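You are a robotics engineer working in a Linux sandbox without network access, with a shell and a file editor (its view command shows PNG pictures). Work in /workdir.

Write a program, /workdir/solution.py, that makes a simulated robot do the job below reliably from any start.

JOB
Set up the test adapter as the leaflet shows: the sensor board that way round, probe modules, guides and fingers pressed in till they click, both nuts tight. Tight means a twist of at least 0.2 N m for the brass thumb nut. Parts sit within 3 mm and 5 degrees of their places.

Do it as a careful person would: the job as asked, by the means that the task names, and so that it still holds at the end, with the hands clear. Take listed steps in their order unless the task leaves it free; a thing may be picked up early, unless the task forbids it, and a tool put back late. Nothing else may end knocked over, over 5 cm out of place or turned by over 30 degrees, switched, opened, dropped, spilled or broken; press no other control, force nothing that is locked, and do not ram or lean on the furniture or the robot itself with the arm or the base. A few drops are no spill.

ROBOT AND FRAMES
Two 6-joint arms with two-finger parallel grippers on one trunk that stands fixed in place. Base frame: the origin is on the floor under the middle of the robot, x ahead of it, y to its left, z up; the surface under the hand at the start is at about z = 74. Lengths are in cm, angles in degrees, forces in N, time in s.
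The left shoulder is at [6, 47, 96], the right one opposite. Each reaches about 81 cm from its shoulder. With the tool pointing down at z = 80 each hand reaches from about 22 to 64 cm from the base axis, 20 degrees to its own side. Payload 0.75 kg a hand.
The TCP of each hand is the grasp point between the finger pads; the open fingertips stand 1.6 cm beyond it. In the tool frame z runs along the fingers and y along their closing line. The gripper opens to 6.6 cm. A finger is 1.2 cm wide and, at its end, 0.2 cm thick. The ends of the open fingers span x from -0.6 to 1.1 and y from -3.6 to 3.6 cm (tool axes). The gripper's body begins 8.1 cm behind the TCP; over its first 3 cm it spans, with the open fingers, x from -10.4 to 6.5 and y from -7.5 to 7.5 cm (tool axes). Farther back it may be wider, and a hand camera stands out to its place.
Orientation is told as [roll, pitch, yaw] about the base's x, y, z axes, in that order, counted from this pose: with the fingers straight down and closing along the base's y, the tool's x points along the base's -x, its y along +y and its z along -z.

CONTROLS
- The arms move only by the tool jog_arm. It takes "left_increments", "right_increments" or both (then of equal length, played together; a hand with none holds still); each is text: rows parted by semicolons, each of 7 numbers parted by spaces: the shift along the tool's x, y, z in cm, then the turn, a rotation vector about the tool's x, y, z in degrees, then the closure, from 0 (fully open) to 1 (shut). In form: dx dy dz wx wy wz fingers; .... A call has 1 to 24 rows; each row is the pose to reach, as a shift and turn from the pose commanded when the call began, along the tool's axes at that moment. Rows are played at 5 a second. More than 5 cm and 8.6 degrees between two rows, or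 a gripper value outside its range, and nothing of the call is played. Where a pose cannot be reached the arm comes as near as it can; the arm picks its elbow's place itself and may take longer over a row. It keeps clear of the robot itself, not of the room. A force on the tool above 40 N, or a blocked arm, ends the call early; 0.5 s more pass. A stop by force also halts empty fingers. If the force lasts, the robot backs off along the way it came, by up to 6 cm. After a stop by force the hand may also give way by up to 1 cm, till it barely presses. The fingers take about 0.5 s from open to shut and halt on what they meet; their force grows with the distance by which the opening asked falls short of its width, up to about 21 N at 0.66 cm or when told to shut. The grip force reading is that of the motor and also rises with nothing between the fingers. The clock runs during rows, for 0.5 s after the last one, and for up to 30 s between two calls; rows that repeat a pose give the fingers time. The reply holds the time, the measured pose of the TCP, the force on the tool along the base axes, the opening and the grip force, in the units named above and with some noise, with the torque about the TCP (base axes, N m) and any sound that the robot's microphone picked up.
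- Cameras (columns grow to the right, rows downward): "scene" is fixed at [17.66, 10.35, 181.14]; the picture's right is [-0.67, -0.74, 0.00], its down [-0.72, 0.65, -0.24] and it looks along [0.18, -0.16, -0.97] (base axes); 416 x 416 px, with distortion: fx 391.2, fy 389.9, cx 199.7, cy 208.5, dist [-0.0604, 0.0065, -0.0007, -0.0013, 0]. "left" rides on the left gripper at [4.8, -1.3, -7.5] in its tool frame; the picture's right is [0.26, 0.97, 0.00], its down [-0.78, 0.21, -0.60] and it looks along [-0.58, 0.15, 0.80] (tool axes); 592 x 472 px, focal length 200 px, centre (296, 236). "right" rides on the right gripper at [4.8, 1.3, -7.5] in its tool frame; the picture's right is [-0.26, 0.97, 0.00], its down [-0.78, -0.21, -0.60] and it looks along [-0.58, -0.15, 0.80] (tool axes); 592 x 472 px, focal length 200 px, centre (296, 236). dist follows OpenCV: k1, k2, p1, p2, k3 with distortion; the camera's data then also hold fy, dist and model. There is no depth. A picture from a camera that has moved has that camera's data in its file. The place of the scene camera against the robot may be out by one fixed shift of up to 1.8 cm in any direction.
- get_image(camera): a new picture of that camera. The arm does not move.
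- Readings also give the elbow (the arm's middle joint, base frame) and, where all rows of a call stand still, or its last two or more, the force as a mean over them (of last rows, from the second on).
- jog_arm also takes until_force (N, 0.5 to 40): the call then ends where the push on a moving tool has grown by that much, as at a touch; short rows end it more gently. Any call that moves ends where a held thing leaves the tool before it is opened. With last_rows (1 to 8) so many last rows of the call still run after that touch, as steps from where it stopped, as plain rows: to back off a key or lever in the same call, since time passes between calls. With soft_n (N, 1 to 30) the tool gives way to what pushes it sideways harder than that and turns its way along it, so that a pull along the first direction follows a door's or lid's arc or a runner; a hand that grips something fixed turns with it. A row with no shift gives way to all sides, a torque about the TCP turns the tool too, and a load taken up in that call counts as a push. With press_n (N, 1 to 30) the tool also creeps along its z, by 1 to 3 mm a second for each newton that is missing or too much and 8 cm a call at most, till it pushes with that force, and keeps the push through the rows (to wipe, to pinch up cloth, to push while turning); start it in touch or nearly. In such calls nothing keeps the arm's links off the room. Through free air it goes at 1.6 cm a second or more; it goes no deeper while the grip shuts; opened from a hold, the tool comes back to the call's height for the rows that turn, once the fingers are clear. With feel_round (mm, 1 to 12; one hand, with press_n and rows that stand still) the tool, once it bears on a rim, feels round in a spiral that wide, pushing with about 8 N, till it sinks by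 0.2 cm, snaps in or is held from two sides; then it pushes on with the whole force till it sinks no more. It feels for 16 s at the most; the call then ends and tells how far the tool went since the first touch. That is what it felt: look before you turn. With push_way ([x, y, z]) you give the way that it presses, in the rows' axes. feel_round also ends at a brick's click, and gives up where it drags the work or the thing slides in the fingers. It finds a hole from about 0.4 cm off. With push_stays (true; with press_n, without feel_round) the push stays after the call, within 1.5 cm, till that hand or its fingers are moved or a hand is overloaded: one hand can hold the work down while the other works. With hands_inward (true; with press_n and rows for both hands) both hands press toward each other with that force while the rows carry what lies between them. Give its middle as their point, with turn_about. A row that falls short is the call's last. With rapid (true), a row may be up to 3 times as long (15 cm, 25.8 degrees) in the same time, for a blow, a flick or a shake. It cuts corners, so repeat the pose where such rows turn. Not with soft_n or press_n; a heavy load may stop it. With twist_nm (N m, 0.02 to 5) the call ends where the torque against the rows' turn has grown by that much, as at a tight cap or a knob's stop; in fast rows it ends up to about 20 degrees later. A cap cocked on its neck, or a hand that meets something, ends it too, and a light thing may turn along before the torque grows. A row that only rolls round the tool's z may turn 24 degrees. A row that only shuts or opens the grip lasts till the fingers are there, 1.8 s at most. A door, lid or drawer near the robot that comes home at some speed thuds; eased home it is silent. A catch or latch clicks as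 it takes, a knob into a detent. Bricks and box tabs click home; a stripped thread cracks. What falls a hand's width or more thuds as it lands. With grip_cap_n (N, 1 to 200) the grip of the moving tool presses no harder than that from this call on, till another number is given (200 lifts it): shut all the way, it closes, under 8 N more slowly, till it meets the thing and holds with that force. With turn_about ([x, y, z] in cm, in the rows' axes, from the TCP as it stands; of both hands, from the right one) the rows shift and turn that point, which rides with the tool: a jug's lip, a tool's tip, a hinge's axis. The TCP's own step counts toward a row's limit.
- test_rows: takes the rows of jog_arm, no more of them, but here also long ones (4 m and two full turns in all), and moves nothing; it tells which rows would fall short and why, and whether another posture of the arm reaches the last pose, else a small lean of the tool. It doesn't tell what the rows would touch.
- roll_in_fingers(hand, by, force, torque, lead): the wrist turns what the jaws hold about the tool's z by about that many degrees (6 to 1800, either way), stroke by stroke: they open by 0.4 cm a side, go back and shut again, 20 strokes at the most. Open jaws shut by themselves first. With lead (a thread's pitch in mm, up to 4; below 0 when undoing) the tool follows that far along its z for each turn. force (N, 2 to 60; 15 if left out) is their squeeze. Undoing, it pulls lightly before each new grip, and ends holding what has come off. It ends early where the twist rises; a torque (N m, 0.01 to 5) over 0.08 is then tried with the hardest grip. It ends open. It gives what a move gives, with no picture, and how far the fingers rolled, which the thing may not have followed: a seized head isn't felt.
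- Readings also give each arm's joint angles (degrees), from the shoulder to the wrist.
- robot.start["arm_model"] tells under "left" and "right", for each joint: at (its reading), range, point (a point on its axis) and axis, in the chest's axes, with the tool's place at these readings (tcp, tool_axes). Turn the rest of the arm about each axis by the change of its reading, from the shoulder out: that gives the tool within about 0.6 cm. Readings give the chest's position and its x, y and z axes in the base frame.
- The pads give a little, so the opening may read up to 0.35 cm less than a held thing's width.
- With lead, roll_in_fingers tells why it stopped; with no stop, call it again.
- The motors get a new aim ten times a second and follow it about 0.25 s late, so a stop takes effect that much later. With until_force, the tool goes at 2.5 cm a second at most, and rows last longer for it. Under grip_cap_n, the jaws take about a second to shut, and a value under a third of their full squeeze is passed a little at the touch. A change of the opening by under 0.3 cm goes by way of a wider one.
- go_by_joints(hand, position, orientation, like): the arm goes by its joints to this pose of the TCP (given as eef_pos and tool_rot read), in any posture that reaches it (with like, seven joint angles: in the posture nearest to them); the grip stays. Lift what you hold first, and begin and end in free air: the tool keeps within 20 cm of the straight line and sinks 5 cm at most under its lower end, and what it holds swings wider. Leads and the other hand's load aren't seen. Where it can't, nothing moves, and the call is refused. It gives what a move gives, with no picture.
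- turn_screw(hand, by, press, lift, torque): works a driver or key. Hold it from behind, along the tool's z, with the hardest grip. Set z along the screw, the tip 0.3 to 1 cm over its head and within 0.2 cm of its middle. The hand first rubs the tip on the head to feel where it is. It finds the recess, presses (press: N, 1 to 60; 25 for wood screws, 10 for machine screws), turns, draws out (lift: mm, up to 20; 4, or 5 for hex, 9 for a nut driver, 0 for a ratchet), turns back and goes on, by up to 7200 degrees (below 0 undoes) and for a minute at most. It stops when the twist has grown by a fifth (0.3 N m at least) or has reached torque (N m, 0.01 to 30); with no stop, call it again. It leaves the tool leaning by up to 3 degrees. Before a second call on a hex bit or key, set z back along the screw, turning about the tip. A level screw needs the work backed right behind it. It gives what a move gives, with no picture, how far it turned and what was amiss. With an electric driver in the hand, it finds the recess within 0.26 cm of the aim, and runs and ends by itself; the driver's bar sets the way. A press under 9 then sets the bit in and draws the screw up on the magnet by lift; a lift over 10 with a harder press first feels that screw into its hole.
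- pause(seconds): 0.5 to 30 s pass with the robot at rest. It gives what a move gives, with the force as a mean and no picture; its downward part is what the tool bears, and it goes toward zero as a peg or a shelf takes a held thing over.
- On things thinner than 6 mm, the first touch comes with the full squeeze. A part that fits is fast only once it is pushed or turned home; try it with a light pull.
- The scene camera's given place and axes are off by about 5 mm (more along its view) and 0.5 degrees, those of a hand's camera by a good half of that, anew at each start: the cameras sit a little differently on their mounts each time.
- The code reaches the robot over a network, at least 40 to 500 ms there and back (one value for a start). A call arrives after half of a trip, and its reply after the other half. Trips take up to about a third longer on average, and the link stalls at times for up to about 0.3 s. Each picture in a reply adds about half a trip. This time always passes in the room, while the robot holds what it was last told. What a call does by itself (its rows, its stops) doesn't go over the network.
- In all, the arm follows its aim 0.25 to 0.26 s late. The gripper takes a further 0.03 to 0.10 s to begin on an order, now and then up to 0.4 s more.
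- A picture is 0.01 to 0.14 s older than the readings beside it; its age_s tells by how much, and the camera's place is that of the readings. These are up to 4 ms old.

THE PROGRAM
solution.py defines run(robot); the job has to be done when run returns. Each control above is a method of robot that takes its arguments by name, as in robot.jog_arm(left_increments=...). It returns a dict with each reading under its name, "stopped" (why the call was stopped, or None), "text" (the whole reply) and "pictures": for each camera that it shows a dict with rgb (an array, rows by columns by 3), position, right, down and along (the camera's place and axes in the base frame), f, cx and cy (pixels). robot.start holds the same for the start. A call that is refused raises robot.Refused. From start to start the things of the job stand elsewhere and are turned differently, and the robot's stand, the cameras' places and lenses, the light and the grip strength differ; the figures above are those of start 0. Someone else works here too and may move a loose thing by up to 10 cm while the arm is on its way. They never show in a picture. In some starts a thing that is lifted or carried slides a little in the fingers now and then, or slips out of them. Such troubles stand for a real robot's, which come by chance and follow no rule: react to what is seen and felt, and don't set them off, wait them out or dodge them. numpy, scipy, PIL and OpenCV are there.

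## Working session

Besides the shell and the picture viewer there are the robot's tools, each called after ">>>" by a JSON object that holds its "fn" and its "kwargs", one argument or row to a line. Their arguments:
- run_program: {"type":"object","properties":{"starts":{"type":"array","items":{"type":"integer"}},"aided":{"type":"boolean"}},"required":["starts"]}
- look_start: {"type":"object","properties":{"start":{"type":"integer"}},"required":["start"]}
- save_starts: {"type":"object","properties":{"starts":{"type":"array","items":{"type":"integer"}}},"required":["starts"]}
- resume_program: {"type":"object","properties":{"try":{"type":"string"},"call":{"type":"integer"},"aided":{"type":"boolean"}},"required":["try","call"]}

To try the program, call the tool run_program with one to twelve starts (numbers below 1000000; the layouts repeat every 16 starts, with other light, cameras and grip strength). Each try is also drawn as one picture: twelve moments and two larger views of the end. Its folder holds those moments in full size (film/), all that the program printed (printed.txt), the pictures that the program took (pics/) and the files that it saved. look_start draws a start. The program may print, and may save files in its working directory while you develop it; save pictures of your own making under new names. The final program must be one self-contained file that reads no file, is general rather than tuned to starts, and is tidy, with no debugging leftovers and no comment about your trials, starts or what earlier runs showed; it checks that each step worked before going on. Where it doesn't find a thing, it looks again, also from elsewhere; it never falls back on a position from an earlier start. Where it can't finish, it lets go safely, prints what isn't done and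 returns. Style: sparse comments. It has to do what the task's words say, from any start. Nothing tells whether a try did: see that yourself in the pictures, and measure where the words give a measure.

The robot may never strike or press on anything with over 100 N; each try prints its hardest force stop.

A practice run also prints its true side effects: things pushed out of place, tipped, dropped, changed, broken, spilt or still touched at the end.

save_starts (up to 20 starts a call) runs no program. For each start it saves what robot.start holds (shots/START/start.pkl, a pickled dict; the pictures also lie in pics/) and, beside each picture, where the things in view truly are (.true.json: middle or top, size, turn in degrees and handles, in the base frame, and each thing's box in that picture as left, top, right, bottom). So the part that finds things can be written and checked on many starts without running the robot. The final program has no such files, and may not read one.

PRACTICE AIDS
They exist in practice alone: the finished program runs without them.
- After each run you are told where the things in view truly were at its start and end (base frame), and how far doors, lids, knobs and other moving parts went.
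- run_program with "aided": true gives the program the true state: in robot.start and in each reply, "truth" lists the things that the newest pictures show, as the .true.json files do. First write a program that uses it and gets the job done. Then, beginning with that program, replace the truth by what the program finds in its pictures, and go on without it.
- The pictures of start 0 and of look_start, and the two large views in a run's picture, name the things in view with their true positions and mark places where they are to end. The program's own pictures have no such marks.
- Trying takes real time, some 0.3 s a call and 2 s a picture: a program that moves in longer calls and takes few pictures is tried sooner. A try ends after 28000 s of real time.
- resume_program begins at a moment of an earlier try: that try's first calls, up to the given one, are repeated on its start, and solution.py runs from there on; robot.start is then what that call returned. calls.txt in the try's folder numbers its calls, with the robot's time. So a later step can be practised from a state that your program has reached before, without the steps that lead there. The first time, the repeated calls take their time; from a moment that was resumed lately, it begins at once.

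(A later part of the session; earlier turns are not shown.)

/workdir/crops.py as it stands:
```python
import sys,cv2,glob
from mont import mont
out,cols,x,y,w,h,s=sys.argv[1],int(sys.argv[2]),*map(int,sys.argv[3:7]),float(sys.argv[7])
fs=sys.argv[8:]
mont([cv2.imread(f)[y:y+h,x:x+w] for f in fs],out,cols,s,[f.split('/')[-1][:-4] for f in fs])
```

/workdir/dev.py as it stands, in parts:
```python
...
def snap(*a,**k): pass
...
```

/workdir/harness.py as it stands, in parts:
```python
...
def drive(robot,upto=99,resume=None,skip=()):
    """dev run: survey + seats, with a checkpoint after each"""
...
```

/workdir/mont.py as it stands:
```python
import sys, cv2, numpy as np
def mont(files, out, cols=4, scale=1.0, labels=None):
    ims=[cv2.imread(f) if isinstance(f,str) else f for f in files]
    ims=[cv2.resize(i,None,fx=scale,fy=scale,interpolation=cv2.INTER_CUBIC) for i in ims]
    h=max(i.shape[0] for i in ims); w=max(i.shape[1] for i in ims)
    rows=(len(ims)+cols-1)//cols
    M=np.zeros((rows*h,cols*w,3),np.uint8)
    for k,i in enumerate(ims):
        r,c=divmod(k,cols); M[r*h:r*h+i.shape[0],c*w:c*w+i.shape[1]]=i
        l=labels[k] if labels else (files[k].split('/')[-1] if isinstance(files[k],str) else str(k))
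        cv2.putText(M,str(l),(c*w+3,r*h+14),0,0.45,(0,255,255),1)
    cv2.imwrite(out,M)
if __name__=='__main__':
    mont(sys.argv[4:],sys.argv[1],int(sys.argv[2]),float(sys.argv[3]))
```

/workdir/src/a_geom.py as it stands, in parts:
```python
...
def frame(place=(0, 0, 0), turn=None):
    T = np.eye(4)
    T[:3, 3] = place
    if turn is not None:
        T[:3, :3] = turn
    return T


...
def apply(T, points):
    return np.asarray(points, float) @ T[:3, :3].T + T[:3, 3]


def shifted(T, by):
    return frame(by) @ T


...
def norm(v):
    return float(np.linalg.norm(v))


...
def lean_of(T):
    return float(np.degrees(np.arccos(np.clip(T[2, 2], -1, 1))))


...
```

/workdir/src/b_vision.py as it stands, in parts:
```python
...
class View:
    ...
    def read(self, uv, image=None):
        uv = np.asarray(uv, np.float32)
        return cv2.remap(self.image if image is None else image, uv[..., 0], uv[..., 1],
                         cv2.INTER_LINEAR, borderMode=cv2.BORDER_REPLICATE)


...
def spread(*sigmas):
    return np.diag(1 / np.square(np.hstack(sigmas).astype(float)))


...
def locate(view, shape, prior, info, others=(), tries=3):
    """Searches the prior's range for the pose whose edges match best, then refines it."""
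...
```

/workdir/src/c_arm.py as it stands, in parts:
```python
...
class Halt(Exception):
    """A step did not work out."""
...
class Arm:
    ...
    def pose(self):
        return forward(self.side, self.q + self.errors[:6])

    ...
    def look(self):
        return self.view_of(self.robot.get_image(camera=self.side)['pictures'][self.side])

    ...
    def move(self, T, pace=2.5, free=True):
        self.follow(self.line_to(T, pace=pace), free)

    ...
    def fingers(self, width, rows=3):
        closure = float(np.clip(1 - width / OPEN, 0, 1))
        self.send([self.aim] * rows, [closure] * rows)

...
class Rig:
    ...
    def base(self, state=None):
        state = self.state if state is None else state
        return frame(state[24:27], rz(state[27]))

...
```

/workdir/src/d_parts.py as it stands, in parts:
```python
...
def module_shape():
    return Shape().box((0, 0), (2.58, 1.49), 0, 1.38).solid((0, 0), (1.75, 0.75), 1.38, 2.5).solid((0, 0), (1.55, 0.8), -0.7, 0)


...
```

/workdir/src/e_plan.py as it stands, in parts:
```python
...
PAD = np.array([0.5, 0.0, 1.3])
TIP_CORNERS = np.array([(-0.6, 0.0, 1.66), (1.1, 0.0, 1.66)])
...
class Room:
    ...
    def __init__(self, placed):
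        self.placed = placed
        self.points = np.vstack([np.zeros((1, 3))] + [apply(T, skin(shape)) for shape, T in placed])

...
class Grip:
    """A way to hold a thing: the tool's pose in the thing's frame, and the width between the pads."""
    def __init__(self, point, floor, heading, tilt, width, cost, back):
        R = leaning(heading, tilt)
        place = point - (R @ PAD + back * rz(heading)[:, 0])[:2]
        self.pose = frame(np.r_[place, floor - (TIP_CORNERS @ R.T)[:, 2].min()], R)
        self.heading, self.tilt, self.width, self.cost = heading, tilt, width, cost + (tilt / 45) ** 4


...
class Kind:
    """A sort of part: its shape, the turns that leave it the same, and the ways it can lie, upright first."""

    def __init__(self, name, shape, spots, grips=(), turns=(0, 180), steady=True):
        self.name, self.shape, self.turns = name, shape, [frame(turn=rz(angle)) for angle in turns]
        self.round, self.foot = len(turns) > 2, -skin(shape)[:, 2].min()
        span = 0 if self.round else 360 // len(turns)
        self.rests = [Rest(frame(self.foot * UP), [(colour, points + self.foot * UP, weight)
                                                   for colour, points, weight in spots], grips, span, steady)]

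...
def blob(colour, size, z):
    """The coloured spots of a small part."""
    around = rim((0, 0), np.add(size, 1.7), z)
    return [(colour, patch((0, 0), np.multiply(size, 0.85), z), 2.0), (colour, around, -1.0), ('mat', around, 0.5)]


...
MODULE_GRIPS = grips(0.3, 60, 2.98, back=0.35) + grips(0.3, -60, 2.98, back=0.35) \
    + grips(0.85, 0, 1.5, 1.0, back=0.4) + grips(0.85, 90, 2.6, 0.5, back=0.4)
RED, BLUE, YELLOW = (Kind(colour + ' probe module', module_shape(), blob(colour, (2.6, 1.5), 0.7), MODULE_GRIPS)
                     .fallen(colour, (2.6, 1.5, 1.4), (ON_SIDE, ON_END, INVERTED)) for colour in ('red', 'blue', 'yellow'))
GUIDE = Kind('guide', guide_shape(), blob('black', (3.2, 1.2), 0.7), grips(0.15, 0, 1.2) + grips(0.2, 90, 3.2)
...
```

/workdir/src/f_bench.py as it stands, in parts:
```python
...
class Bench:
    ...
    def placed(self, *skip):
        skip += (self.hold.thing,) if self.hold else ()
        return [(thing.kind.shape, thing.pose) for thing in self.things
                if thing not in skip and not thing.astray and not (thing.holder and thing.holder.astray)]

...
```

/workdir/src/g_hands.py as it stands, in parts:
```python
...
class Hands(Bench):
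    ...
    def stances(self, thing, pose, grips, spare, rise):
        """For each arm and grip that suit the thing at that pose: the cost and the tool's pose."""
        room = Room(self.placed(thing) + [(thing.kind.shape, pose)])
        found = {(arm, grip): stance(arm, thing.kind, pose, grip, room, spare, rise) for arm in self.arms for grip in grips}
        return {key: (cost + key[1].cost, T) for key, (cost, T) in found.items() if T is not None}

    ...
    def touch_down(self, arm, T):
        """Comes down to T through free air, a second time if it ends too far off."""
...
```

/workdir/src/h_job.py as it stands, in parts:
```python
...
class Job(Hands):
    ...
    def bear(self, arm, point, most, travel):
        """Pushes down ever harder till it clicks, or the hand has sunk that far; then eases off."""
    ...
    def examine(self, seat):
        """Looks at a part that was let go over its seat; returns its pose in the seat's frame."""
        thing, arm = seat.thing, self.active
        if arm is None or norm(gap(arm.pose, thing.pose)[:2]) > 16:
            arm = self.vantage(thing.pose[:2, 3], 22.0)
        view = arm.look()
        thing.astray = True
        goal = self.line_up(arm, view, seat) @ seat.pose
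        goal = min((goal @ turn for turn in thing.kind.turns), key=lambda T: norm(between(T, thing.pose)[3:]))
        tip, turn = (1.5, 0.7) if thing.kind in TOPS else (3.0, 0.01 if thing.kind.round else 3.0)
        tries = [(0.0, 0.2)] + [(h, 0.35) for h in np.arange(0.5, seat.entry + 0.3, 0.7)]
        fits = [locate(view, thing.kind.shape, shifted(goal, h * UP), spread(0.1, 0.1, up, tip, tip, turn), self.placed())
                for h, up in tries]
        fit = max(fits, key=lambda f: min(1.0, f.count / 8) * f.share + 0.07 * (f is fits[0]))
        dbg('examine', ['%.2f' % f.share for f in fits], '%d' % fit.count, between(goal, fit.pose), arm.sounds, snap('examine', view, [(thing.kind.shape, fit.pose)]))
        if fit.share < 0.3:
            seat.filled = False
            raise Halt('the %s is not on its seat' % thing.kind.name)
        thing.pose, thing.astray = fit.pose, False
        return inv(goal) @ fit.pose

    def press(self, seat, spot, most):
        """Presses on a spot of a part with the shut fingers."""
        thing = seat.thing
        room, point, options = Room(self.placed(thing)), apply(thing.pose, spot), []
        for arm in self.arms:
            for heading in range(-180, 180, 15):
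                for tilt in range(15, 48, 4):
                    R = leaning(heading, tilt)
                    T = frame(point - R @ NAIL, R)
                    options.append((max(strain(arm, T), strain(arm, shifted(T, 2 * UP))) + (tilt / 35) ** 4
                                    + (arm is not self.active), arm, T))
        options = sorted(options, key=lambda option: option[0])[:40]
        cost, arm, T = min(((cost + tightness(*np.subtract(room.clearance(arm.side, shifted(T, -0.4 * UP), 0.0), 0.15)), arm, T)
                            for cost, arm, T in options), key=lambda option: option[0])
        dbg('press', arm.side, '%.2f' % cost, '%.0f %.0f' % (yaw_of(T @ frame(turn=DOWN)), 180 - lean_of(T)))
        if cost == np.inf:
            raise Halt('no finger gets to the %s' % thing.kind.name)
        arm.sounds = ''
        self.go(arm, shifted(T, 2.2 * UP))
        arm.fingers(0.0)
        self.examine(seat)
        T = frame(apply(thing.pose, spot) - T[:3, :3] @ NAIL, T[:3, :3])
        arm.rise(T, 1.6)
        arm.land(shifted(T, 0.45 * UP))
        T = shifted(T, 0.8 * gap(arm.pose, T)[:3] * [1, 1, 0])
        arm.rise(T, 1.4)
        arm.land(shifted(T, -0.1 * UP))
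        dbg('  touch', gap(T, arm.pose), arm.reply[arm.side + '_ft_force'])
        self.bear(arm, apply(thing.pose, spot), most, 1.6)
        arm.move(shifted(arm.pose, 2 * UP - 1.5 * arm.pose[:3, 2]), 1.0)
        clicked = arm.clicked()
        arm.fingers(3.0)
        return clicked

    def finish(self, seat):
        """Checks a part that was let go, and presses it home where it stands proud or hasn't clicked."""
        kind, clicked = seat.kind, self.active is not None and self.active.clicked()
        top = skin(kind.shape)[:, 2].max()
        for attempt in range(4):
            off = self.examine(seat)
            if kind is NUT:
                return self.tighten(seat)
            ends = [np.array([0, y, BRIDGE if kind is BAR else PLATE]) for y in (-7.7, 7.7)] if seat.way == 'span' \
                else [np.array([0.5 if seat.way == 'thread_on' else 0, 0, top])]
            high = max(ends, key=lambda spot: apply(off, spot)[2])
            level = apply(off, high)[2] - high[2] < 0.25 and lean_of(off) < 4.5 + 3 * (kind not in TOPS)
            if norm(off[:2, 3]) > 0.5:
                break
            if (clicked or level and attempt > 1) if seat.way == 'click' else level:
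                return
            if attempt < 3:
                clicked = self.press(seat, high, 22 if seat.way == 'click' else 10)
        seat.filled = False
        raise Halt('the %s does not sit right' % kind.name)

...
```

```bash
cd /workdir; cat src/f_bench.py; ls runs/031_start0 runs/031_start0/s; cat o.sh
```

```text
# ---------------------------------------------------------- finding the parts

WORK_AREA = ((53.0, -5.0), (28.0, 52.0))
ASIDE = frame((24, -56, 100), leaning(-25, 5))
BASE_VIEWS = (((-6.5, -10, 16), 30, 15), ((-4.5, -4, 14), 0, 35), ((-1.5, -12, 12), 80, 30))
SWEEP = ((48, -11), (48, 6), (50, -30), (66, -36), (50, 26), (34, -22), (34, -2), (34, 20), (64, 22), (45, -48))
TOPS = {TRAY: 1.2, STAND: 4.2, BASE: 0.0, CARRIER: PLATE, BOARD: 0.16, BAR: BRIDGE}
RACK = TABLE + 1.2


class Bench:
    """Keeps track of the things on the table, looks for them, and leads the hands clear of them."""

    def __init__(self, robot):
        self.robot, self.things = robot, []
        self.arms = [Arm(robot, 'left'), Arm(robot, 'right')]
        self.hold = self.active = self.rig = self.scene = None
        self.scene_shift = np.zeros(3)

    def every(self, kind):
        return [thing for thing in self.things if thing.kind is kind]

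    def placed(self, *skip):
        skip += (self.hold.thing,) if self.hold else ()
        return [(thing.kind.shape, thing.pose) for thing in self.things
                if thing not in skip and not thing.astray and not (thing.holder and thing.holder.astray)]

    def in_view(self, *skip):
        return self.placed(*skip) + ([(self.hold.thing.kind.shape, self.hold.place)] if self.hold else [])

    def go(self, arm, T):
        """Travels to T at the lowest height that keeps the hand and its load clear."""
        if self.active not in (None, arm):
            self.go(self.active, sided(self.active.side, ASIDE))
        self.active = arm
        if arm.lost:
            arm.regain()
        room, hold = Room(self.placed()), self.hold
        parts = [TIP_CORNERS] + ([apply(hold.pose, skin(hold.thing.kind.shape)[::5])] if hold else [])
        hang = max(pose[2, 3] - apply(pose, np.vstack(parts))[:, 2].min() for pose in (arm.pose, T))

        def leeway(q):
            pose = forward(arm.side, q + arm.errors[:6])
            fingers, body = room.clearance(arm.side, pose, arm.width)
            return min(fingers, body - 0.3, room.distance(hold.thing.kind.shape, pose @ hold.pose) if hold else 1.0)

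        wanted = min(1.0, leeway(arm.q) - 0.1, leeway(arm.joints(T)) - 0.1)
        close = norm(gap(arm.pose, T)[:2]) < 3 and norm(gap(arm.pose, T)[3:]) < 20
        best = -np.inf, None
        for floor in (0.0, 81.0, 83.5, 86.0, 89.0, 94.0)[not close:]:
            path = arm.way(T, floor + hang)
            least = min(leeway((a + b) / 2) for a, b in zip(path, path[1:]))
            least = min([least] + [leeway(q) for q in path])
            best = (least, path) if least > best[0] + 0.1 else best
            if least >= wanted:
                break
        dbg('go', arm.side, T[:3, 3], 'floor', floor, 'least %.2f wanted %.2f' % (best[0], wanted), len(path))
        if best[0] < min(wanted, 0.0) - 0.2:
            raise Halt('the %s hand has no free way' % arm.side)
        arm.follow(best[1])

    def overview(self):
        """A scene picture with both arms out of the way."""
        if self.active:
            self.go(self.active, sided(self.active.side, ASIDE))
        self.active = None
        self.scene = View(self.robot.get_image(camera='scene')['pictures']['scene'])
        self.scene.pose = shifted(self.scene.pose, self.scene_shift)
        return self.scene

    def vantage(self, place, height=21.0):
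        """Takes a hand camera over that place on the table; returns the arm, or None if it is out of reach."""
        for arm in sorted(self.arms, key=lambda a: norm(sided(a.side, frame(SHOULDER))[:2, 3] - place) - 8 * (a is self.active)):
            way = unit(np.r_[place - sided(arm.side, frame(SHOULDER))[:2, 3], 0])
            for tilt in (5, 12, 19, 26, 33):
                R = leaning(np.degrees(np.arctan2(way[1], way[0])), tilt)
                eye = np.r_[place, TABLE + height] - way * height * np.tan(np.radians(tilt + 17))
                T = frame(eye - R @ arm.nominal[:3, 3], R)
                if strain(arm, T) < 2.5 and min(Room(self.placed()).clearance(arm.side, T, OPEN)) > 1.5:
                    arm.fingers(OPEN, 1)
                    self.go(arm, T)
                    return arm
        return None

    def outlooks(self, places):
        for place in places:
            arm = self.vantage(np.array(place, float))
            if arm:
                yield arm, arm.look(), (place, (14, 14))

    def supports(self, kind, area):
        """The levels on which a thing may lie in that area: height, part of the area, and what carries it."""
        levels = [(TABLE, area, None)] + ([(RACK, area, None)] if kind in (CARRIER, BOARD, BAR) else [])
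        for thing in self.things:
            if thing.kind in TOPS and not thing.astray and kind not in (TRAY, STAND):
                outline = apply(thing.pose, skin(thing.kind.shape))[:, :2]
                low = np.maximum(outline.min(0), np.subtract(*area))
                high = np.minimum(outline.max(0), np.add(*area))
                if (high > low).all():
                    levels.append((thing.pose[2, 3] + TOPS[thing.kind], ((low + high) / 2, (high - low) / 2), thing))
        return levels

    def proposals(self, view, kind, area, rests, levels):
        """Poses at which the colours fit a thing of that kind and no known thing is in the way, best first."""
        others, found = self.placed(), []
        room, middle = Room(others), skin(kind.shape).mean(0, keepdims=True)
        for rest in rests:
            yaws = np.arange(0, max(rest.span, 1), 6 if np.ptp(skin(kind.shape)) > 10 else 15)
            for z, part, support in levels:
                for score, level in hunt(view, rest.spots, part, z, yaws, 5):
                    pose = level @ rest.pose
                    under = apply(inv(support.pose), level[:3, 3][None]) if support else None
                    if support and distance_to(support.kind.shape, under)[0] > 0.3:
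                        continue
                    hidden = any(shape.hides(apply(inv(T), view.pose[:3, 3]), apply(inv(T) @ pose, middle), 0)[0]
                                 for shape, T in others)
                    if score > 0.55 and not hidden and room.distance(kind.shape, shifted(pose, 0.3 * UP)) > -0.35:
                        found.append((score, rest, pose))
        return sorted(found, key=lambda option: -option[0])

    def fit(self, arm, view, shape, pose, rest, own, others):
        """Fits a shape that lies near that pose; own is the doubt about it in its level frame."""
        cov = self.rig.doubt(arm, pose) + np.linalg.inv(carried(spread(own), rest.pose))
        return locate(view, shape, pose, np.linalg.inv(cov), others)

    def spot(self, arm, view, kind, area, rests, levels):
        """The thing of that kind that colours and edges bear out best in a hand camera's view, or None."""
        best = 1.2, None
        for score, rest, pose in self.proposals(view, kind, area, rests, levels)[:7]:
            turn = 0.01 if not rest.span else 3 if kind in TOPS else 9
            fit = self.fit(arm, view, kind.shape, pose, rest, (0.35, 0.35, 0.05, 0.5, 0.5, turn), self.placed())
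            dbg('  cand', kind.name, kind.rests.index(rest), pose[:3, 3], 'score %.2f share %.2f n %d' % (score, fit.share, fit.count))
            if fit.share > 0.35 and fit.count > 5 and score + fit.share > best[0]:
                best = score + fit.share, (rest, fit.pose)
        dbg(snap('spot', view, [(kind.shape, best[1][1])] if best[1] else []))
        return best[1]

    def shift(self, thing, pose):
        """Moves a thing in the record, with what it holds."""
        for other in self.things:
            if other.holder is thing:
                other.pose = pose @ inv(thing.pose) @ other.pose
        thing.pose = pose

    def find(self, thing):
        """Looks for a thing that has gone astray: near its last place first, then all over the table."""
        kind, last = thing.kind, thing.pose[:2, 3]
        around = [last + step for step in ((0, 0), (-9, 0), (0, -10), (0, 10), (7, 0))]
        for arm, view, area in self.outlooks(around + sorted(SWEEP, key=lambda place: norm(place - last))):
            found = self.spot(arm, view, kind, area, kind.rests, self.supports(kind, area))
            if found:
                thing.rest, thing.astray = found[0], False
                self.shift(thing, min((found[1] @ turn for turn in kind.turns[:1 if kind.round else 2]),
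                                      key=lambda T: norm(between(thing.pose, T)[3:])))
                return
        raise Halt('the %s is nowhere to be seen' % kind.name)

    def sight(self, arm, thing):
        """Measures a thing, with its holder, from close by; marks it as astray if it isn't there."""
        view, main = arm.look(), thing.holder or thing
        shape, kids = Shape().add(main.kind.shape), [other for other in self.things if other.holder is main]
        for kid in kids:
            shape.add(kid.kind.shape, apply(inv(main.pose), kid.pose[:3, 3]))
        tip, turn = (0.12 if main.rest is main.kind.rests[0] else 2.0), (2.0 if main.kind in TOPS else 6.0)
        fit = self.fit(arm, view, shape, main.pose, main.rest,
                       (0.6, 0.6, 0.04, tip, tip, turn if main.rest.span else 0.01), self.placed(main, *kids))
        colour, points, _ = thing.rest.spots[0]
        pose = fit.pose @ inv(main.pose) @ thing.pose
        points = apply(pose @ inv(thing.rest.pose), points)
        points = points[view.sees(view.project(points))]
        match = tint(view, colour, points[None])[0] if len(points) else 0.0
        dbg('sight', thing.kind.name, 'share %.2f n %d tint %.2f' % (fit.share, fit.count, match), between(main.pose, fit.pose), snap('sight', view, [(shape, fit.pose)]))
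        if fit.share < (0.42 if kids or main.kind in TOPS else 0.3) or (match < 0.2 and not kids):
            main.astray = True
            raise Halt('the %s is not where it was' % main.kind.name)
        self.shift(main, fit.pose)
        if match < 0.2:
            thing.astray, thing.holder = True, None
            raise Halt('the %s is not in its holder' % thing.kind.name)

    def calibrate(self, base):
        self.rig = Rig(self.arms, base)
        for arm in self.arms:
            known, good = self.rig.learn_mount(arm, self.robot.start['pictures'][arm.side]), 0
            for place, heading, tilt in BASE_VIEWS * 2:
                T = sided(arm.side, frame(place, leaning(heading, tilt)))
                self.go(arm, shifted(T, self.rig.base()[:3, 3]))
                picture = self.robot.get_image(camera=arm.side)['pictures'][arm.side]
                known = known or self.rig.learn_mount(arm, picture)
                good += self.rig.learn_base(arm, arm.view_of(picture), BASE.shape) is not None
                dbg('calib', arm.side, known, good, arm.errors, self.rig.state[24:])
                if good == len(BASE_VIEWS):
                    break
            if good < 2:
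                raise Halt('the %s camera cannot make out the base plate' % arm.side)
        self.scene_shift = (self.rig.base()[:3, 3] - base[:3, 3]) * [1, 1, 0]
        self.scene.pose = shifted(self.scene.pose, self.scene_shift)

    def add(self, kind, pose, rest=None):
        thing = Thing(kind, pose if kind.round or len(kind.turns) < 2 or abs(yaw_of(pose)) < 90 else pose @ kind.turns[1])
        thing.rest = rest or thing.rest
        self.things.append(thing)
        dbg('found', kind.name, pose[:3, 3], '%.1f' % yaw_of(thing.pose))
        return thing

    def fill(self, view, holder, places, kinds, height):
        """Shares the kinds out among a holder's places by the colours seen there."""
        spots = apply(holder.pose, places[:, None] + patch((0, 0), (1.0, 1.0), height))
        match = np.array([tint(view, kind.rests[0].spots[0][0], spots) for kind in kinds])
        for k, i in zip(*linear_sum_assignment(-match)):
            self.things.append(Thing(kinds[k], holder.pose @ frame(places[i]), holder))
        dbg('fill', [(kinds[k].name[:3], i, '%.2f' % match[k, i]) for k, i in zip(*linear_sum_assignment(-match))])

    def survey(self):
        """Finds the base plate, calibrates the arms on it, and finds every part."""
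        for arm in self.arms:
            self.go(arm, sided(arm.side, ASIDE))
        for _ in range(3):
            found = self.proposals(self.overview(), BASE, WORK_AREA, BASE.rests, [(TABLE, WORK_AREA, None)])
            if found and found[0][0] > 0.8:
                break
        if not found:
            raise Halt('the base plate is nowhere to be seen')
        base = self.add(BASE, found[0][2])
        self.calibrate(base.pose)
        base.pose = self.rig.base()
        missing = [LEAFLET, TRAY, STAND, CARRIER, BOARD, BAR, NUT, NUT]
        for kind in list(missing):
            z = RACK if kind in (CARRIER, BOARD, BAR) else TABLE
            found = self.proposals(self.scene, kind, WORK_AREA, kind.rests[:1], [(z, WORK_AREA, None)])
            dbg('scene', kind.name, ['%.2f' % f[0] for f in found])
            if found and found[0][0] > 0.8:
                self.stock(self.scene, self.add(kind, found[0][2]))
                missing.remove(kind)
        missing = [kind for kind in missing if kind is not LEAFLET] + 2 * [SHORT_SLEEVE] + 2 * [TALL_SLEEVE]
        dbg(snap('scene', self.scene, self.placed()))
        for arm, view, area in self.outlooks(SWEEP):
            for kind in list(missing):
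                levels = [(RACK if kind in (CARRIER, BOARD, BAR) else TABLE, area, None)]
                found = self.spot(arm, view, kind, area, kind.rests[:1], levels)
                if found:
                    self.stock(view, self.add(kind, found[1]))
                    missing.remove(kind)
            if not missing:
                return
        raise Halt('not found: ' + ', '.join(kind.name for kind in missing))

    def stock(self, view, thing):
        if thing.kind is TRAY:
            self.fill(view, thing, POCKETS, 2 * [RED, BLUE, YELLOW, GUIDE], 0.9)
        if thing.kind is STAND:
            self.fill(view, thing, STANDS, [WHITE_PIN, WHITE_PIN, ORANGE_PIN], 1.2)
runs/031_start0:
calls.txt
ck_s0.pkl
ck_s1.pkl
ck_survey.pkl
film
film.png
log.pkl
out.txt
pics
printed.txt
s
solution.py

runs/031_start0/s:
000_scene.jpg
001_spot.jpg
002_spot.jpg
003_spot.jpg
004_spot.jpg
005_spot.jpg
006_spot.jpg
007_sight.jpg
008_held.jpg
009_held.jpg
010_sight.jpg
011_held.jpg
012_held.jpg
013_held.jpg
014_held.jpg
015_examine.jpg
016_sight.jpg
017_held.jpg
018_held.jpg
019_held.jpg
020_held.jpg
021_examine.jpg
022_examine.jpg
023_examine.jpg
024_examine.jpg
025_examine.jpg
#!/bin/bash
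d=$(ls -d /workdir/runs/*/ | tail -1); cat $d/out.txt | tr -s ' '; tail -5 $d/printed.txt 2>/dev/null | cut -c1-200
```

```bash
cd /workdir; grep -n "" runs/031_start0/out.txt | tr -s ' ' | sed -n '/=====/,$p' | cut -c1-170; python3 crops.py v/a.png 3 340 220 500 400 1.1 runs/031_start0/s/020_held.jpg runs/031_start0/s/02[1-5]_examine.jpg
```

```text
51:===== red probe module [0. 4.75 0. ] attempt 0 call 29
52:plan red probe module direct 5.89 ('right', 60, 39)
53: staged 2.80 right 60 15 [ 37.8 -20. 74.7] -30
54:go left [ 24. 56. 100.] floor 81.0 least 1.00 wanted 0.90 22
55:go right [ 46.62 -18.85 81.39] floor 81.0 least 1.00 wanted 0.90 20
56:sight red probe module share 0.79 n 212 tint 0.96 [ 0.23 0.13 0.05 -0.03 -0. 2.01]
57:grip 2.90 of 2.98 [-0.01 0.04 -0.05 -0.18 0.09 0.08]
58: held 0.84 0.86 n 32 [-0.07 -0.01 0.05 -0.01 -2.65 -0.01] 2.9
59:go right [ 37.61 -20.1 79.41] floor 81.0 least 2.70 wanted 1.00 10
60: held 0.70 0.74 n 28 [-0.08 -0.01 0.05 -0.03 -3.49 -0.12] 2.9
61:put [-0.02 -0.16 -0.07 -0.28 0.15 -0.25] [-5.8, -5.7, 8.0]
62:plan red probe module direct 1.91 ('right', 60, 43)
63:go right [ 37.07 -20.26 80.96] floor 81.0 least 1.00 wanted 0.90 26
64:sight red probe module share 0.70 n 32 tint 1.00 [-0.09 -0.08 -0.02 0.01 0.01 1.48]
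65: reland [-0.15 0.01 -0.03 0.04 -0.08 0.09]
66:grip 2.90 of 2.98 [ 0.1 -0.1 -0.04 -0.36 0.16 -0.29]
67: held 0.80 0.84 n 30 [-0.01 0.02 0.09 0.87 0.11 0.96] 2.9
68:go right [58.61 -0.02 80.73] floor 81.0 least 1.50 wanted 1.00 22
69: base [-0. -0. 0.07 -0.06 0.06 0.07]
70: held 0.73 0.76 n 27 [-0.03 -0. 0.1 0.05 1.08 0.06] 2.9
71:land 0 (0, 0) miss [-0.09 0.15] z 0.29 3.2 [-0.03 0.27 0.08]
72: base [-0.03 -0.01 0.09 -0.05 0.24 0.03]
73: held 0.74 0.79 n 28 [-0.04 0. 0.12 0.28 1.07 0.32] 2.9
74: seen [-0.14 0.06 0.22]
75:land 1 (0, 0) miss [ 0.09 -0.09] z -0.01 3.4 [-0.12 -0.37 0.19]
76: push 4 0 [ 0.15 -0.01 -0.27] 8.6
77: base [-0.02 -0.02 0.09 -0.05 0.15 0.04]
78: held 0.70 0.81 n 31 [-0.09 -0. 0.27 -0.03 -2.96 -0.01] 2.9
79: seen [ 0.24 0.22 -0.36]
80: bear 4 0.00 [-10.0, -7.3, 9.4]
81: bear 6 -0.06 [-6.8, -4.4, 10.0]
82: bear 8 -0.17 [-1.1, -0.8, 10.8]
83: << 65 jog_arm None heard: snap
84: bear 10 -0.40 [-4.0, -1.9, 13.1]
85: base [ 0.09 0.09 -0.06 -0.03 0.01 0. ]
86:examine ['0.80', '0.83'] 24 [ 0.02 -0.01 -0.01 1.71 -1.56 -0.61] snap
87:CHECKPOINT s0 call 69 t 134.3
88:cpu 9 wall 98
89:===== blue probe module [0. 2.85 0. ] attempt 0 call 69
90:plan blue probe module direct 3.57 ('right', 60, 35)
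91:go right [ 43.57 -28.37 81.54] floor 81.0 least 1.00 wanted 0.90 17
92:sight blue probe module share 0.74 n 284 tint 0.98 [ 0.08 0.11 -0.06 -0.13 -0.01 -0.19]
93: reland [-0.12 -0.01 -0.16 0.13 0.33 0.15]
94:grip 2.88 of 2.98 [-0.11 0. 0. -0.22 -0. -0.12]
95: held 0.86 0.87 n 33 [ 0.01 0.01 -0.03 0.09 -0.92 0.15] 2.88
96:go right [58.81 -1.6 80.69] floor 81.0 least 0.75 wanted 0.66 22
97: base [ 0.03 0.06 0.02 -0.02 0.09 0. ]
98: held 0.81 0.83 n 31 [ 0.01 0.01 -0.01 -0.05 -0.38 -0.09] 2.88
99:land 0 (0, 0) miss [-0.19 -0.19] z 0.24 3.4 [-0.54 0.39 -0.11]
100: base [ 0.05 0.04 0.02 -0.02 0.12 0.06]
101: held 0.81 0.82 n 31 [-0.01 0. 0.01 -0.11 -0.41 -0.17] 2.88
102: seen [-0.03 -0.25 0.24]
103:land 1 (0, 0) miss [-0.09 0. ] z -0.16 5.2 [-0.58 0.68 -0.29]
104: push 4 0 [ 0.03 -0.05 -0.29] 8.9
105: base [0.02 0.04 0.03 0. 0.13 0.09]
106: held 0.77 0.83 n 30 [-0.01 0. 0.05 -0. -2.69 -0.02] 2.88
107: seen [ 0.08 0.04 -0.3 ]
108: bear 4 -0.07 [-2.3, -2.1, 8.9]
109: base [ 0.07 0.03 -0.09 -0.01 0.03 0.03]
110:examine ['0.71', '0.71'] 29 [-0.01 0.05 0.21 -0.81 0.69 0.37] 
111:press right 1.15 45 35
112:go right [59.16 -0.96 82.98] floor 0.0 least 1.00 wanted 0.90 8
113: base [ 0.09 0.02 -0.07 -0.01 -0. -0. ]
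114:examine ['0.70', '0.77'] 29 [ 0.05 0.04 0.29 2.6 -1.09 -0.37] 
115: touch [ 0.17 -0.01 0.14 0.39 -0.26 -0.18] [-11.4, -9.3, 4.4]
116: bear 4 0.00 [-0.1, 1.4, 5.0]
117: bear 6 -0.01 [1.0, -0.3, 6.5]
118: bear 8 -0.06 [4.0, 3.1, 9.7]
119: bear 10 -0.52 [-6.4, -5.6, 10.8]
120: bear 12 -0.54 [-7.3, -6.6, 13.1]
121: bear 14 -0.55 [-7.3, -7.1, 16.1]
122: bear 16 -0.56 [3.7, 2.6, 17.6]
123: bear 18 -0.57 [2.9, 1.6, 19.5]
124: bear 20 -0.57 [-5.5, -5.2, 21.4]
125: bear 22 -0.60 [-4.0, -5.4, 23.6]
126: base [ 0.06 0.01 -0.07 0.01 0.02 0. ]
127:examine ['0.39', '0.48'] 18 [ 0.03 0. 0.52 0.85 -0.47 -0.08] 
128:press right 1.03 45 35
129:go right [59.15 -1.09 83.32] floor 0.0 least 1.00 wanted 0.90 4
130: base [ 0.09 0.02 -0.06 0.01 -0.02 -0.02]
131:examine ['0.50', '0.49'] 20 [0.09 0.02 0.19 1.65 1.47 1. ] 
132: touch [-0.1 -0.23 -0.29 -0.32 0.21 -0.11] [-1.8, -0.9, 3.6]
133: bear 4 -0.07 [1.0, 1.4, 7.3]
134: bear 6 -0.13 [4.5, 3.3, 11.3]
135: bear 8 -0.17 [8.4, 8.5, 12.9]
136: bear 10 -0.19 [-1.8, -1.7, 15.9]
137: bear 12 -0.23 [-7.4, -6.6, 17.5]
138: bear 14 -0.25 [8.4, 7.2, 20.6]
139: bear 16 -0.26 [-11.0, -8.3, 21.5]
140: bear 18 -0.28 [-2.8, -2.6, 23.7]
141: bear 20 -0.29 [8.5, 7.5, 28.2]
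142: bear 22 -0.32 [12.0, 10.7, 30.0]
143: base [ 0.05 0.01 -0.05 0.01 0.01 -0. ]
144:examine ['0.49', '0.51'] 13 [ 0.11 -0.13 -0.02 1.41 0.59 1.31] 
145:CHECKPOINT s1 call 134 t 218.7
146:cpu 13 wall 168
147:go right [ 24. -56. 100.] floor 81.0 least 1.00 wanted 0.90 26
148:END calls 138
```

View /workdir/v/a.png

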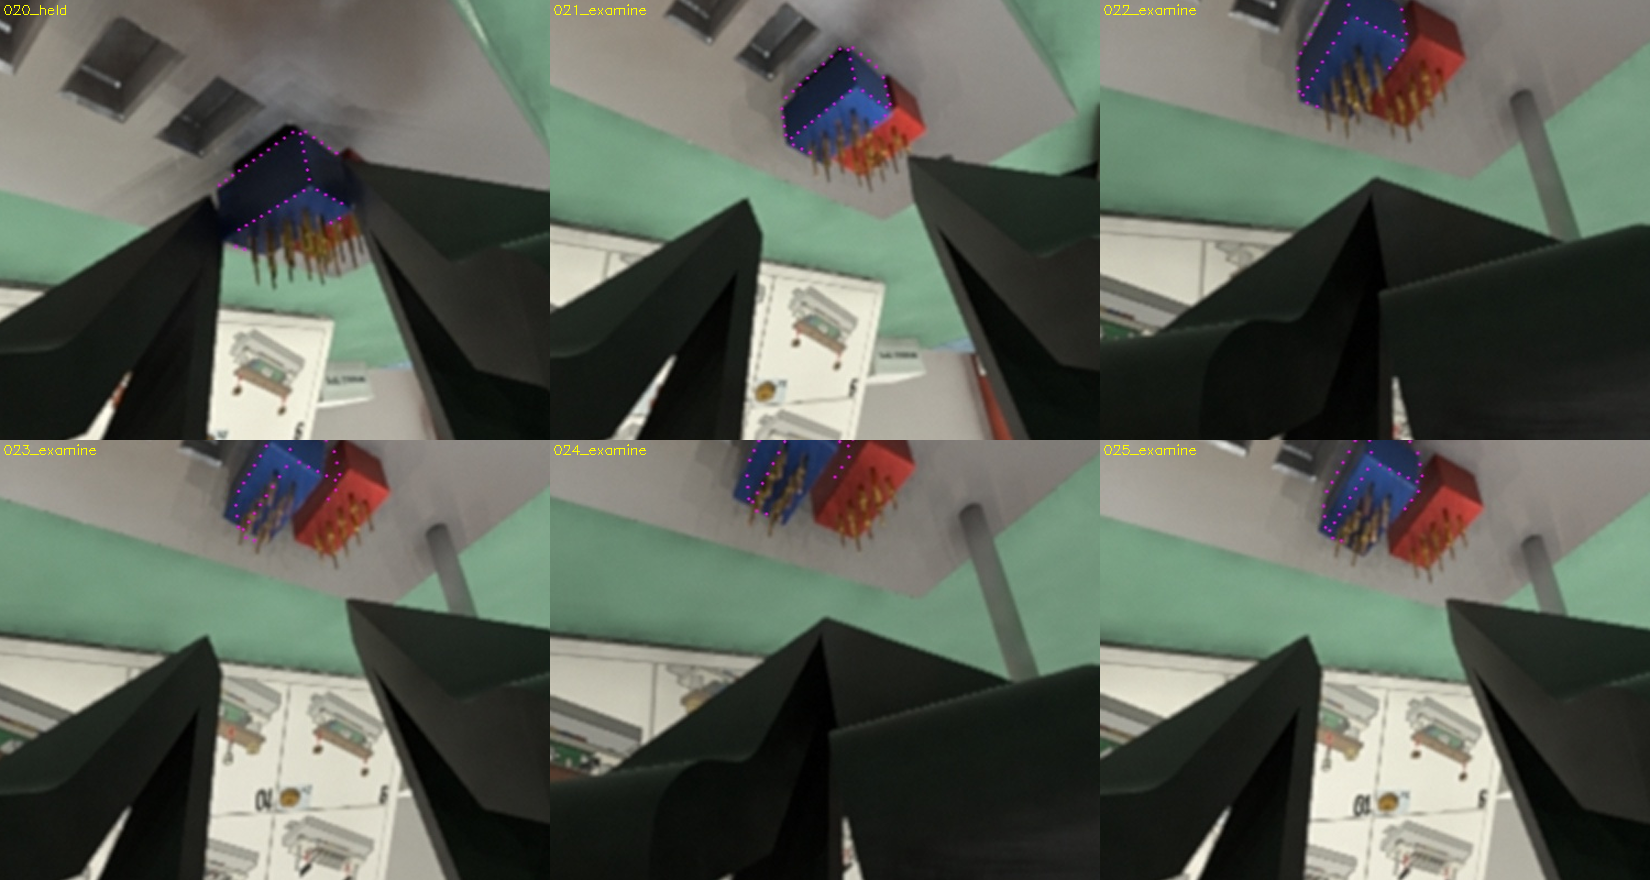

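```bash
cd /workdir
python3 - <<'E'
import re
def sub(f,a,b,n=1):
    s=open(f).read(); assert s.count(a)>=1,(f,a); open(f,'w').write(s.replace(a,b) if n==0 else s.replace(a,b,n))
e='src/e_plan.py'; h='src/h_job.py'
sub(e,"""    def __init__(self, name, shape, spots, grips=(), turns=(0, 180), steady=True):
        self.name, self.shape, self.turns = name, shape, [frame(turn=rz(angle)) for angle in turns]
""","""    def __init__(self, name, shape, spots, grips=(), turns=(0, 180), steady=True, shoulders=None):
        self.name, self.shape, self.turns = name, shape, [frame(turn=rz(angle)) for angle in turns]
        self.shoulders = shoulders
""")
sub(e,"""RED, BLUE, YELLOW = (Kind(colour + ' probe module', module_shape(), blob(colour, (2.6, 1.5), 0.7), MODULE_GRIPS)
""","""SHOULDERS = [Grip(np.zeros(2), 1.6, heading, tilt, width, cost, 0.08 + (ry(-tilt) @ DOWN @ (TIP_CORNERS[1] - PAD))[0])
             for heading, width, cost in ((0, 0.75, 0), (60, 1.89, 0), (-60, 1.89, 0), (90, 1.75, 2.5)) for tilt in range(15, 56, 4)]
RED, BLUE, YELLOW = (Kind(colour + ' probe module', module_shape(), blob(colour, (2.6, 1.5), 0.7), MODULE_GRIPS, shoulders=SHOULDERS)
""")
sub(h,"""        tries = [(0.0, 0.2)] + [(h, 0.35) for h in np.arange(0.5, seat.entry + 0.3, 0.7)]
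        fits = [locate(view, thing.kind.shape, shifted(goal, h * UP), spread(0.1, 0.1, up, tip, tip, turn), self.placed())
                for h, up in tries]
""","""        tries = [(goal, 0.2)] + [(shifted(goal, h * UP), 0.35) for h in np.arange(0.5, seat.entry + 0.3, 0.7)]
        if seat.entry < 1:
            tries += [(goal @ frame((0, 0, -0.2), rot(lean)) @ frame(0.7 * UP), 0.2)
                      for lean in ((11, 0, 0), (-11, 0, 0), (22, 0, 0), (-22, 0, 0), (0, 12, 0), (0, -12, 0))]
        fits = [locate(view, thing.kind.shape, T, spread(0.1, 0.1, up, tip, tip, turn), self.placed()) for T, up in tries]
""")
sub(h,'''    def finish(self, seat):''','''    def push(self, seat):
        """Takes a part that stands in its hole between the fingers, or under their tips, and pushes it home."""
        thing, home = seat.thing, self.rig.base() @ seat.pose
        options = self.stances(thing, home, thing.kind.shoulders or thing.rest.grips, 0.2, 2.5)
        if not options:
            raise Halt('no hand gets to the %s' % thing.kind.name)
        arm, grip = min(options, key=lambda key: options[key][0] + (key[0] is not self.active))
        T = options[arm, grip][1]
        dbg('push', arm.side, grip.heading, grip.tilt, '%.2f' % options[arm, grip][0])
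        arm.sounds = ''
        arm.fingers(grip.width + 0.9, 1)
        self.go(arm, shifted(T, (gap(home, thing.pose)[2] + 2.2) * UP))
        off = self.examine(seat)
        middle = apply(inv(home) @ T, PAD)[2] * UP
        T = shifted(T, apply(thing.pose, middle) - apply(home, middle) - 0.4 * home[:3, :3] @ (apply(off, middle) * [1, 1, 0]))
        self.touch_down(arm, T)
        arm.fingers(grip.width - 0.15 if thing.kind.shoulders else 0.0)
        dbg('  pinch', gap(T, arm.pose), arm.width, arm.reply[arm.side + '_gripper_force'], snap('pinch', arm.look()))
        self.bear(arm, apply(thing.pose, middle), 18, off[2, 3] + 0.7)
        arm.fingers(grip.width + 0.5)
        arm.move(shifted(arm.pose, 2 * UP - 1.5 * arm.pose[:3, 2]), 1.0)
        return arm.clicked()

    def finish(self, seat):''')
sub(h,'''            if norm(off[:2, 3]) > 0.5:
                break
            if (clicked or level and attempt > 1) if seat.way == 'click' else level:
                return
            if attempt < 3:
                clicked = self.press(seat, high, 22 if seat.way == 'click' else 10)
''','''            if (clicked or level and off[2, 3] < 0.12 and attempt > 1) if seat.way == 'click' else level:
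                return
            if attempt == 3 or norm(off[:2, 3]) > 0.5 or lean_of(off) > 14:
                break
            clicked = self.push(seat) if seat.way == 'click' else self.press(seat, high)
''')
sub(h,"def press(self, seat, spot, most):","def press(self, seat, spot):")
sub(h,"self.bear(arm, apply(thing.pose, spot), most, 1.6)","self.bear(arm, apply(thing.pose, spot), 10, 1.6)")
sub(h,"""        clicked = arm.clicked()
        arm.fingers(3.0)
        return clicked
""","""        arm.fingers(3.0)
""")
sub(h,"""        arm.sounds = ''
        self.go(arm, shifted(T, 2.2 * UP))
        arm.fingers(0.0)""","""        self.go(arm, shifted(T, 2.2 * UP))
        arm.fingers(0.0)""")
E
cat > exp.py <<'E'
def run(robot): drive(robot,6,('031_start0','s0'))
E
```

```text
(no output)
```

>>> {"fn": "resume_program", "kwargs": {
  "try": "031_start0",
  "call": 69
}}

```text
start 0: the program ran to its end; ended at 207 s after 48 calls; force stops 0; side effects: none; picture: runs/032_start0/film.png
truly, at the start (base frame, cm): white board carrier middle [38.7, 26.1, 75.8], turned -106.0 degrees; green sensor board middle [47.1, 23.7, 76.0], turned -106.0 degrees; brown bridge bar middle [54.7, 21.5, 75.7], turned -106.0 degrees; short black sleeve middle [43.7, -11.7, 74.9], turned -129.0 degrees; tall silver sleeve middle [43.5, -0.1, 75.5], turned -101.0 degrees; short black sleeve middle [50.0, 2.5, 74.9], turned -61.0 degrees; tall silver sleeve middle [39.8, -7.6, 75.5], turned -73.0 degrees; red probe module middle [46.1, -18.8, 76.1], turned -107.0 degrees; blue probe module middle [43.3, -28.0, 76.1], turned -107.0 degrees; yellow probe module middle [51.6, -20.5, 76.1], turned -107.0 degrees; yellow probe module middle [50.2, -25.1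, 76.1], turned -107.0 degrees; red probe module middle [44.7, -23.4, 76.1], turned -107.0 degrees; blue probe module middle [41.9, -32.6, 76.1], turned -107.0 degrees; black board guide middle [48.9, -29.7, 75.7], turned -107.0 degrees; brass thumb nut middle [62.6, -40.3, 74.7], turned -94.0 degrees; black board guide middle [47.5, -34.3, 75.7], turned -107.0 degrees
truly, at the end (base frame, cm): white board carrier middle [38.7, 26.1, 75.8], turned -106.0 degrees; green sensor board middle [47.1, 23.7, 76.0], turned -106.0 degrees; brown bridge bar middle [54.7, 21.5, 75.7], turned -106.0 degrees; short black sleeve middle [43.7, -11.7, 74.9], turned -129.0 degrees; tall silver sleeve middle [43.5, -0.1, 75.5], turned -101.0 degrees; short black sleeve middle [50.0, 2.5, 74.9], turned -61.0 degrees; tall silver sleeve middle [39.8, -7.6, 75.5], turned -73.0 degrees; red probe module middle [58.5, 0.4, 77.2], turned -90.0 degrees; blue probe module middle [58.9, -1.5, 77.6], turned -90.0 degrees; yellow probe module middle [51.6, -20.5, 76.1], turned -107.0 degrees; yellow probe module middle [50.2, -25.1, 76.1], turned -107.0 degrees; red probe module middle [44.7, -23.4, 76.1], turned -107.0 degrees; blue probe module middle [41.8, -32.5, 76.1], turned -107.0 degrees; black board guide middle [48.8, -29.7, 75.7], turned -107.0 degrees; brass thumb nut middle [62.6, -40.3, 74.7], turned -94.0 degrees; black board guide middle [47.3, -34.3, 75.7], turned -107.0 degrees
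blue probe module: the blue probe module does not sit right
blue probe module: no grip leads the blue probe module to its seat
blue probe module: no grip leads the blue probe module to its seat
blue probe module: no grip leads the blue probe module to its seat
blue probe module: no grip leads the blue probe module to its seat
blue probe module: no grip leads the blue probe module to its seat
blue probe module: no grip leads the blue probe module to its seat
blue probe module: no grip leads the blue probe module to its seat
blue probe module: no grip leads the blue probe module to its seat
STOPPED the blue probe module could not be fitted
```

```bash
cd /workdir; ./o.sh | cut -c1-190 | head -70; ls runs/032_start0/s
```

```text
===== blue probe module [0. 2.85 0. ] attempt 0 call 0
plan blue probe module direct 3.57 ('right', 60, 35)
go right [ 43.57 -28.37 81.54] floor 81.0 least 1.00 wanted 0.90 17
sight blue probe module share 0.73 n 281 tint 0.99 [ 0.06 0.12 -0.03 -0.1 -0.01 -0.14]
grip 2.84 of 2.98 [-0.07 -0.13 -0.07 0.01 0.31 -0.47]
 held 0.84 0.86 n 33 [ 0.14 0.02 0.01 0.1 -0.88 0.17] 2.84
go right [58.85 -1.53 80.8 ] floor 81.0 least 0.75 wanted 0.66 22
 base [ 0.03 0.06 0.01 -0.03 0.08 -0.01]
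 held 0.73 0.73 n 29 [ 0.14 0.01 0.04 0.15 -0.19 0.22] 2.84
land 0 (0, 0) miss [-0.09 0.04] z 0.12 2.0 [-0.17 0.21 0.27]
 base [ 0.05 0.05 0.03 -0.05 0.13 0.07]
 held 0.81 0.81 n 33 [ 0.12 0.01 0.05 0.19 -0.16 0.27] 2.84
 seen [-0.11 -0.01 0.11]
land 1 (0, 0) miss [0.37 0.26] z 0.65 6.8 [ 0.66 -0.3 0.27]
 base [-0.03 0.04 0.02 -0.07 -0.07 -0.04]
 held 0.83 0.83 n 33 [0.12 0.01 0.08 0.08 0.1 0.1 ] 2.84
 seen [0.18 0.48 0.64]
land 2 (0, 0) miss [-0.18 -0.1 ] z -0.11 3.7 [0.04 0.34 0.3 ]
 base [ 0.04 0.04 0.02 -0.01 0.11 0.1 ]
 held 0.79 0.79 n 31 [ 0.11 0.01 0.1 0.03 -0.03 0.03] 2.84
 seen [-0.12 -0.18 -0.12]
land 3 (-0.1, 0) miss [-0.07 -0.12] z -0.11 5.2 [0.04 0.17 0.01]
 push 4 0 [ 0.04 -0.1 -0.17] 8.4
 push 5 -4 [-0.02 -0.02 -0.23] 8.4
 base [ 0.01 0.01 0.02 -0.01 0.13 -0.05]
 held 0.78 0.79 n 31 [0.09 0.01 0.11 0.03 0.42 0.04] 2.84
 seen [-0.04 -0. -0.23]
 bear 4 -0.07 [-11.7, -7.6, 7.9]
 base [ 0.08 0.04 -0.1 0.01 0.03 0.03]
examine ['0.43', '0.48', '0.48', '0.41', '0.35', '0.49', '0.81', '0.39'] 31 [ 0.18 -0. 0.5 2.65 14.7 1.17] 
HALT the blue probe module does not sit right
===== blue probe module [0. 2.85 0. ] attempt 1 call 28
plan blue probe module direct inf
HALT no grip leads the blue probe module to its seat
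===== blue probe module [0. 2.85 0. ] attempt 2 call 30
plan blue probe module direct inf
HALT no grip leads the blue probe module to its seat
===== blue probe module [0. 2.85 0. ] attempt 3 call 32
plan blue probe module direct inf
HALT no grip leads the blue probe module to its seat
===== blue probe module [0. 2.85 0. ] attempt 4 call 34
plan blue probe module direct inf
HALT no grip leads the blue probe module to its seat
===== blue probe module [0. 2.85 0. ] attempt 5 call 36
plan blue probe module direct inf
HALT no grip leads the blue probe module to its seat
===== blue probe module [0. 2.85 0. ] attempt 6 call 38
plan blue probe module direct inf
HALT no grip leads the blue probe module to its seat
===== blue probe module [0. 2.85 0. ] attempt 7 call 40
plan blue probe module direct inf
HALT no grip leads the blue probe module to its seat
===== blue probe module [0. 2.85 0. ] attempt 8 call 42
plan blue probe module direct inf
HALT no grip leads the blue probe module to its seat
STOPPED the blue probe module could not be fitted
go right [ 24. -56. 100.] floor 81.0 least 1.00 wanted 0.90 25
END calls 48
blue probe module: no grip leads the blue probe module to its seat
blue probe module: no grip leads the blue probe module to its seat
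blue probe module: no grip leads the blue probe module to its seat
blue probe module: no grip leads the blue probe module to its seat
STOPPED the blue probe module could not be fitted
000_sight.jpg
001_held.jpg
002_held.jpg
003_held.jpg
004_held.jpg
005_held.jpg
006_held.jpg
007_examine.jpg
```

```bash
cd /workdir; python3 crops.py v/a.png 4 380 200 420 380 1.0 runs/032_start0/s/00[2-7]*.jpg
```

```text
(no output)
```

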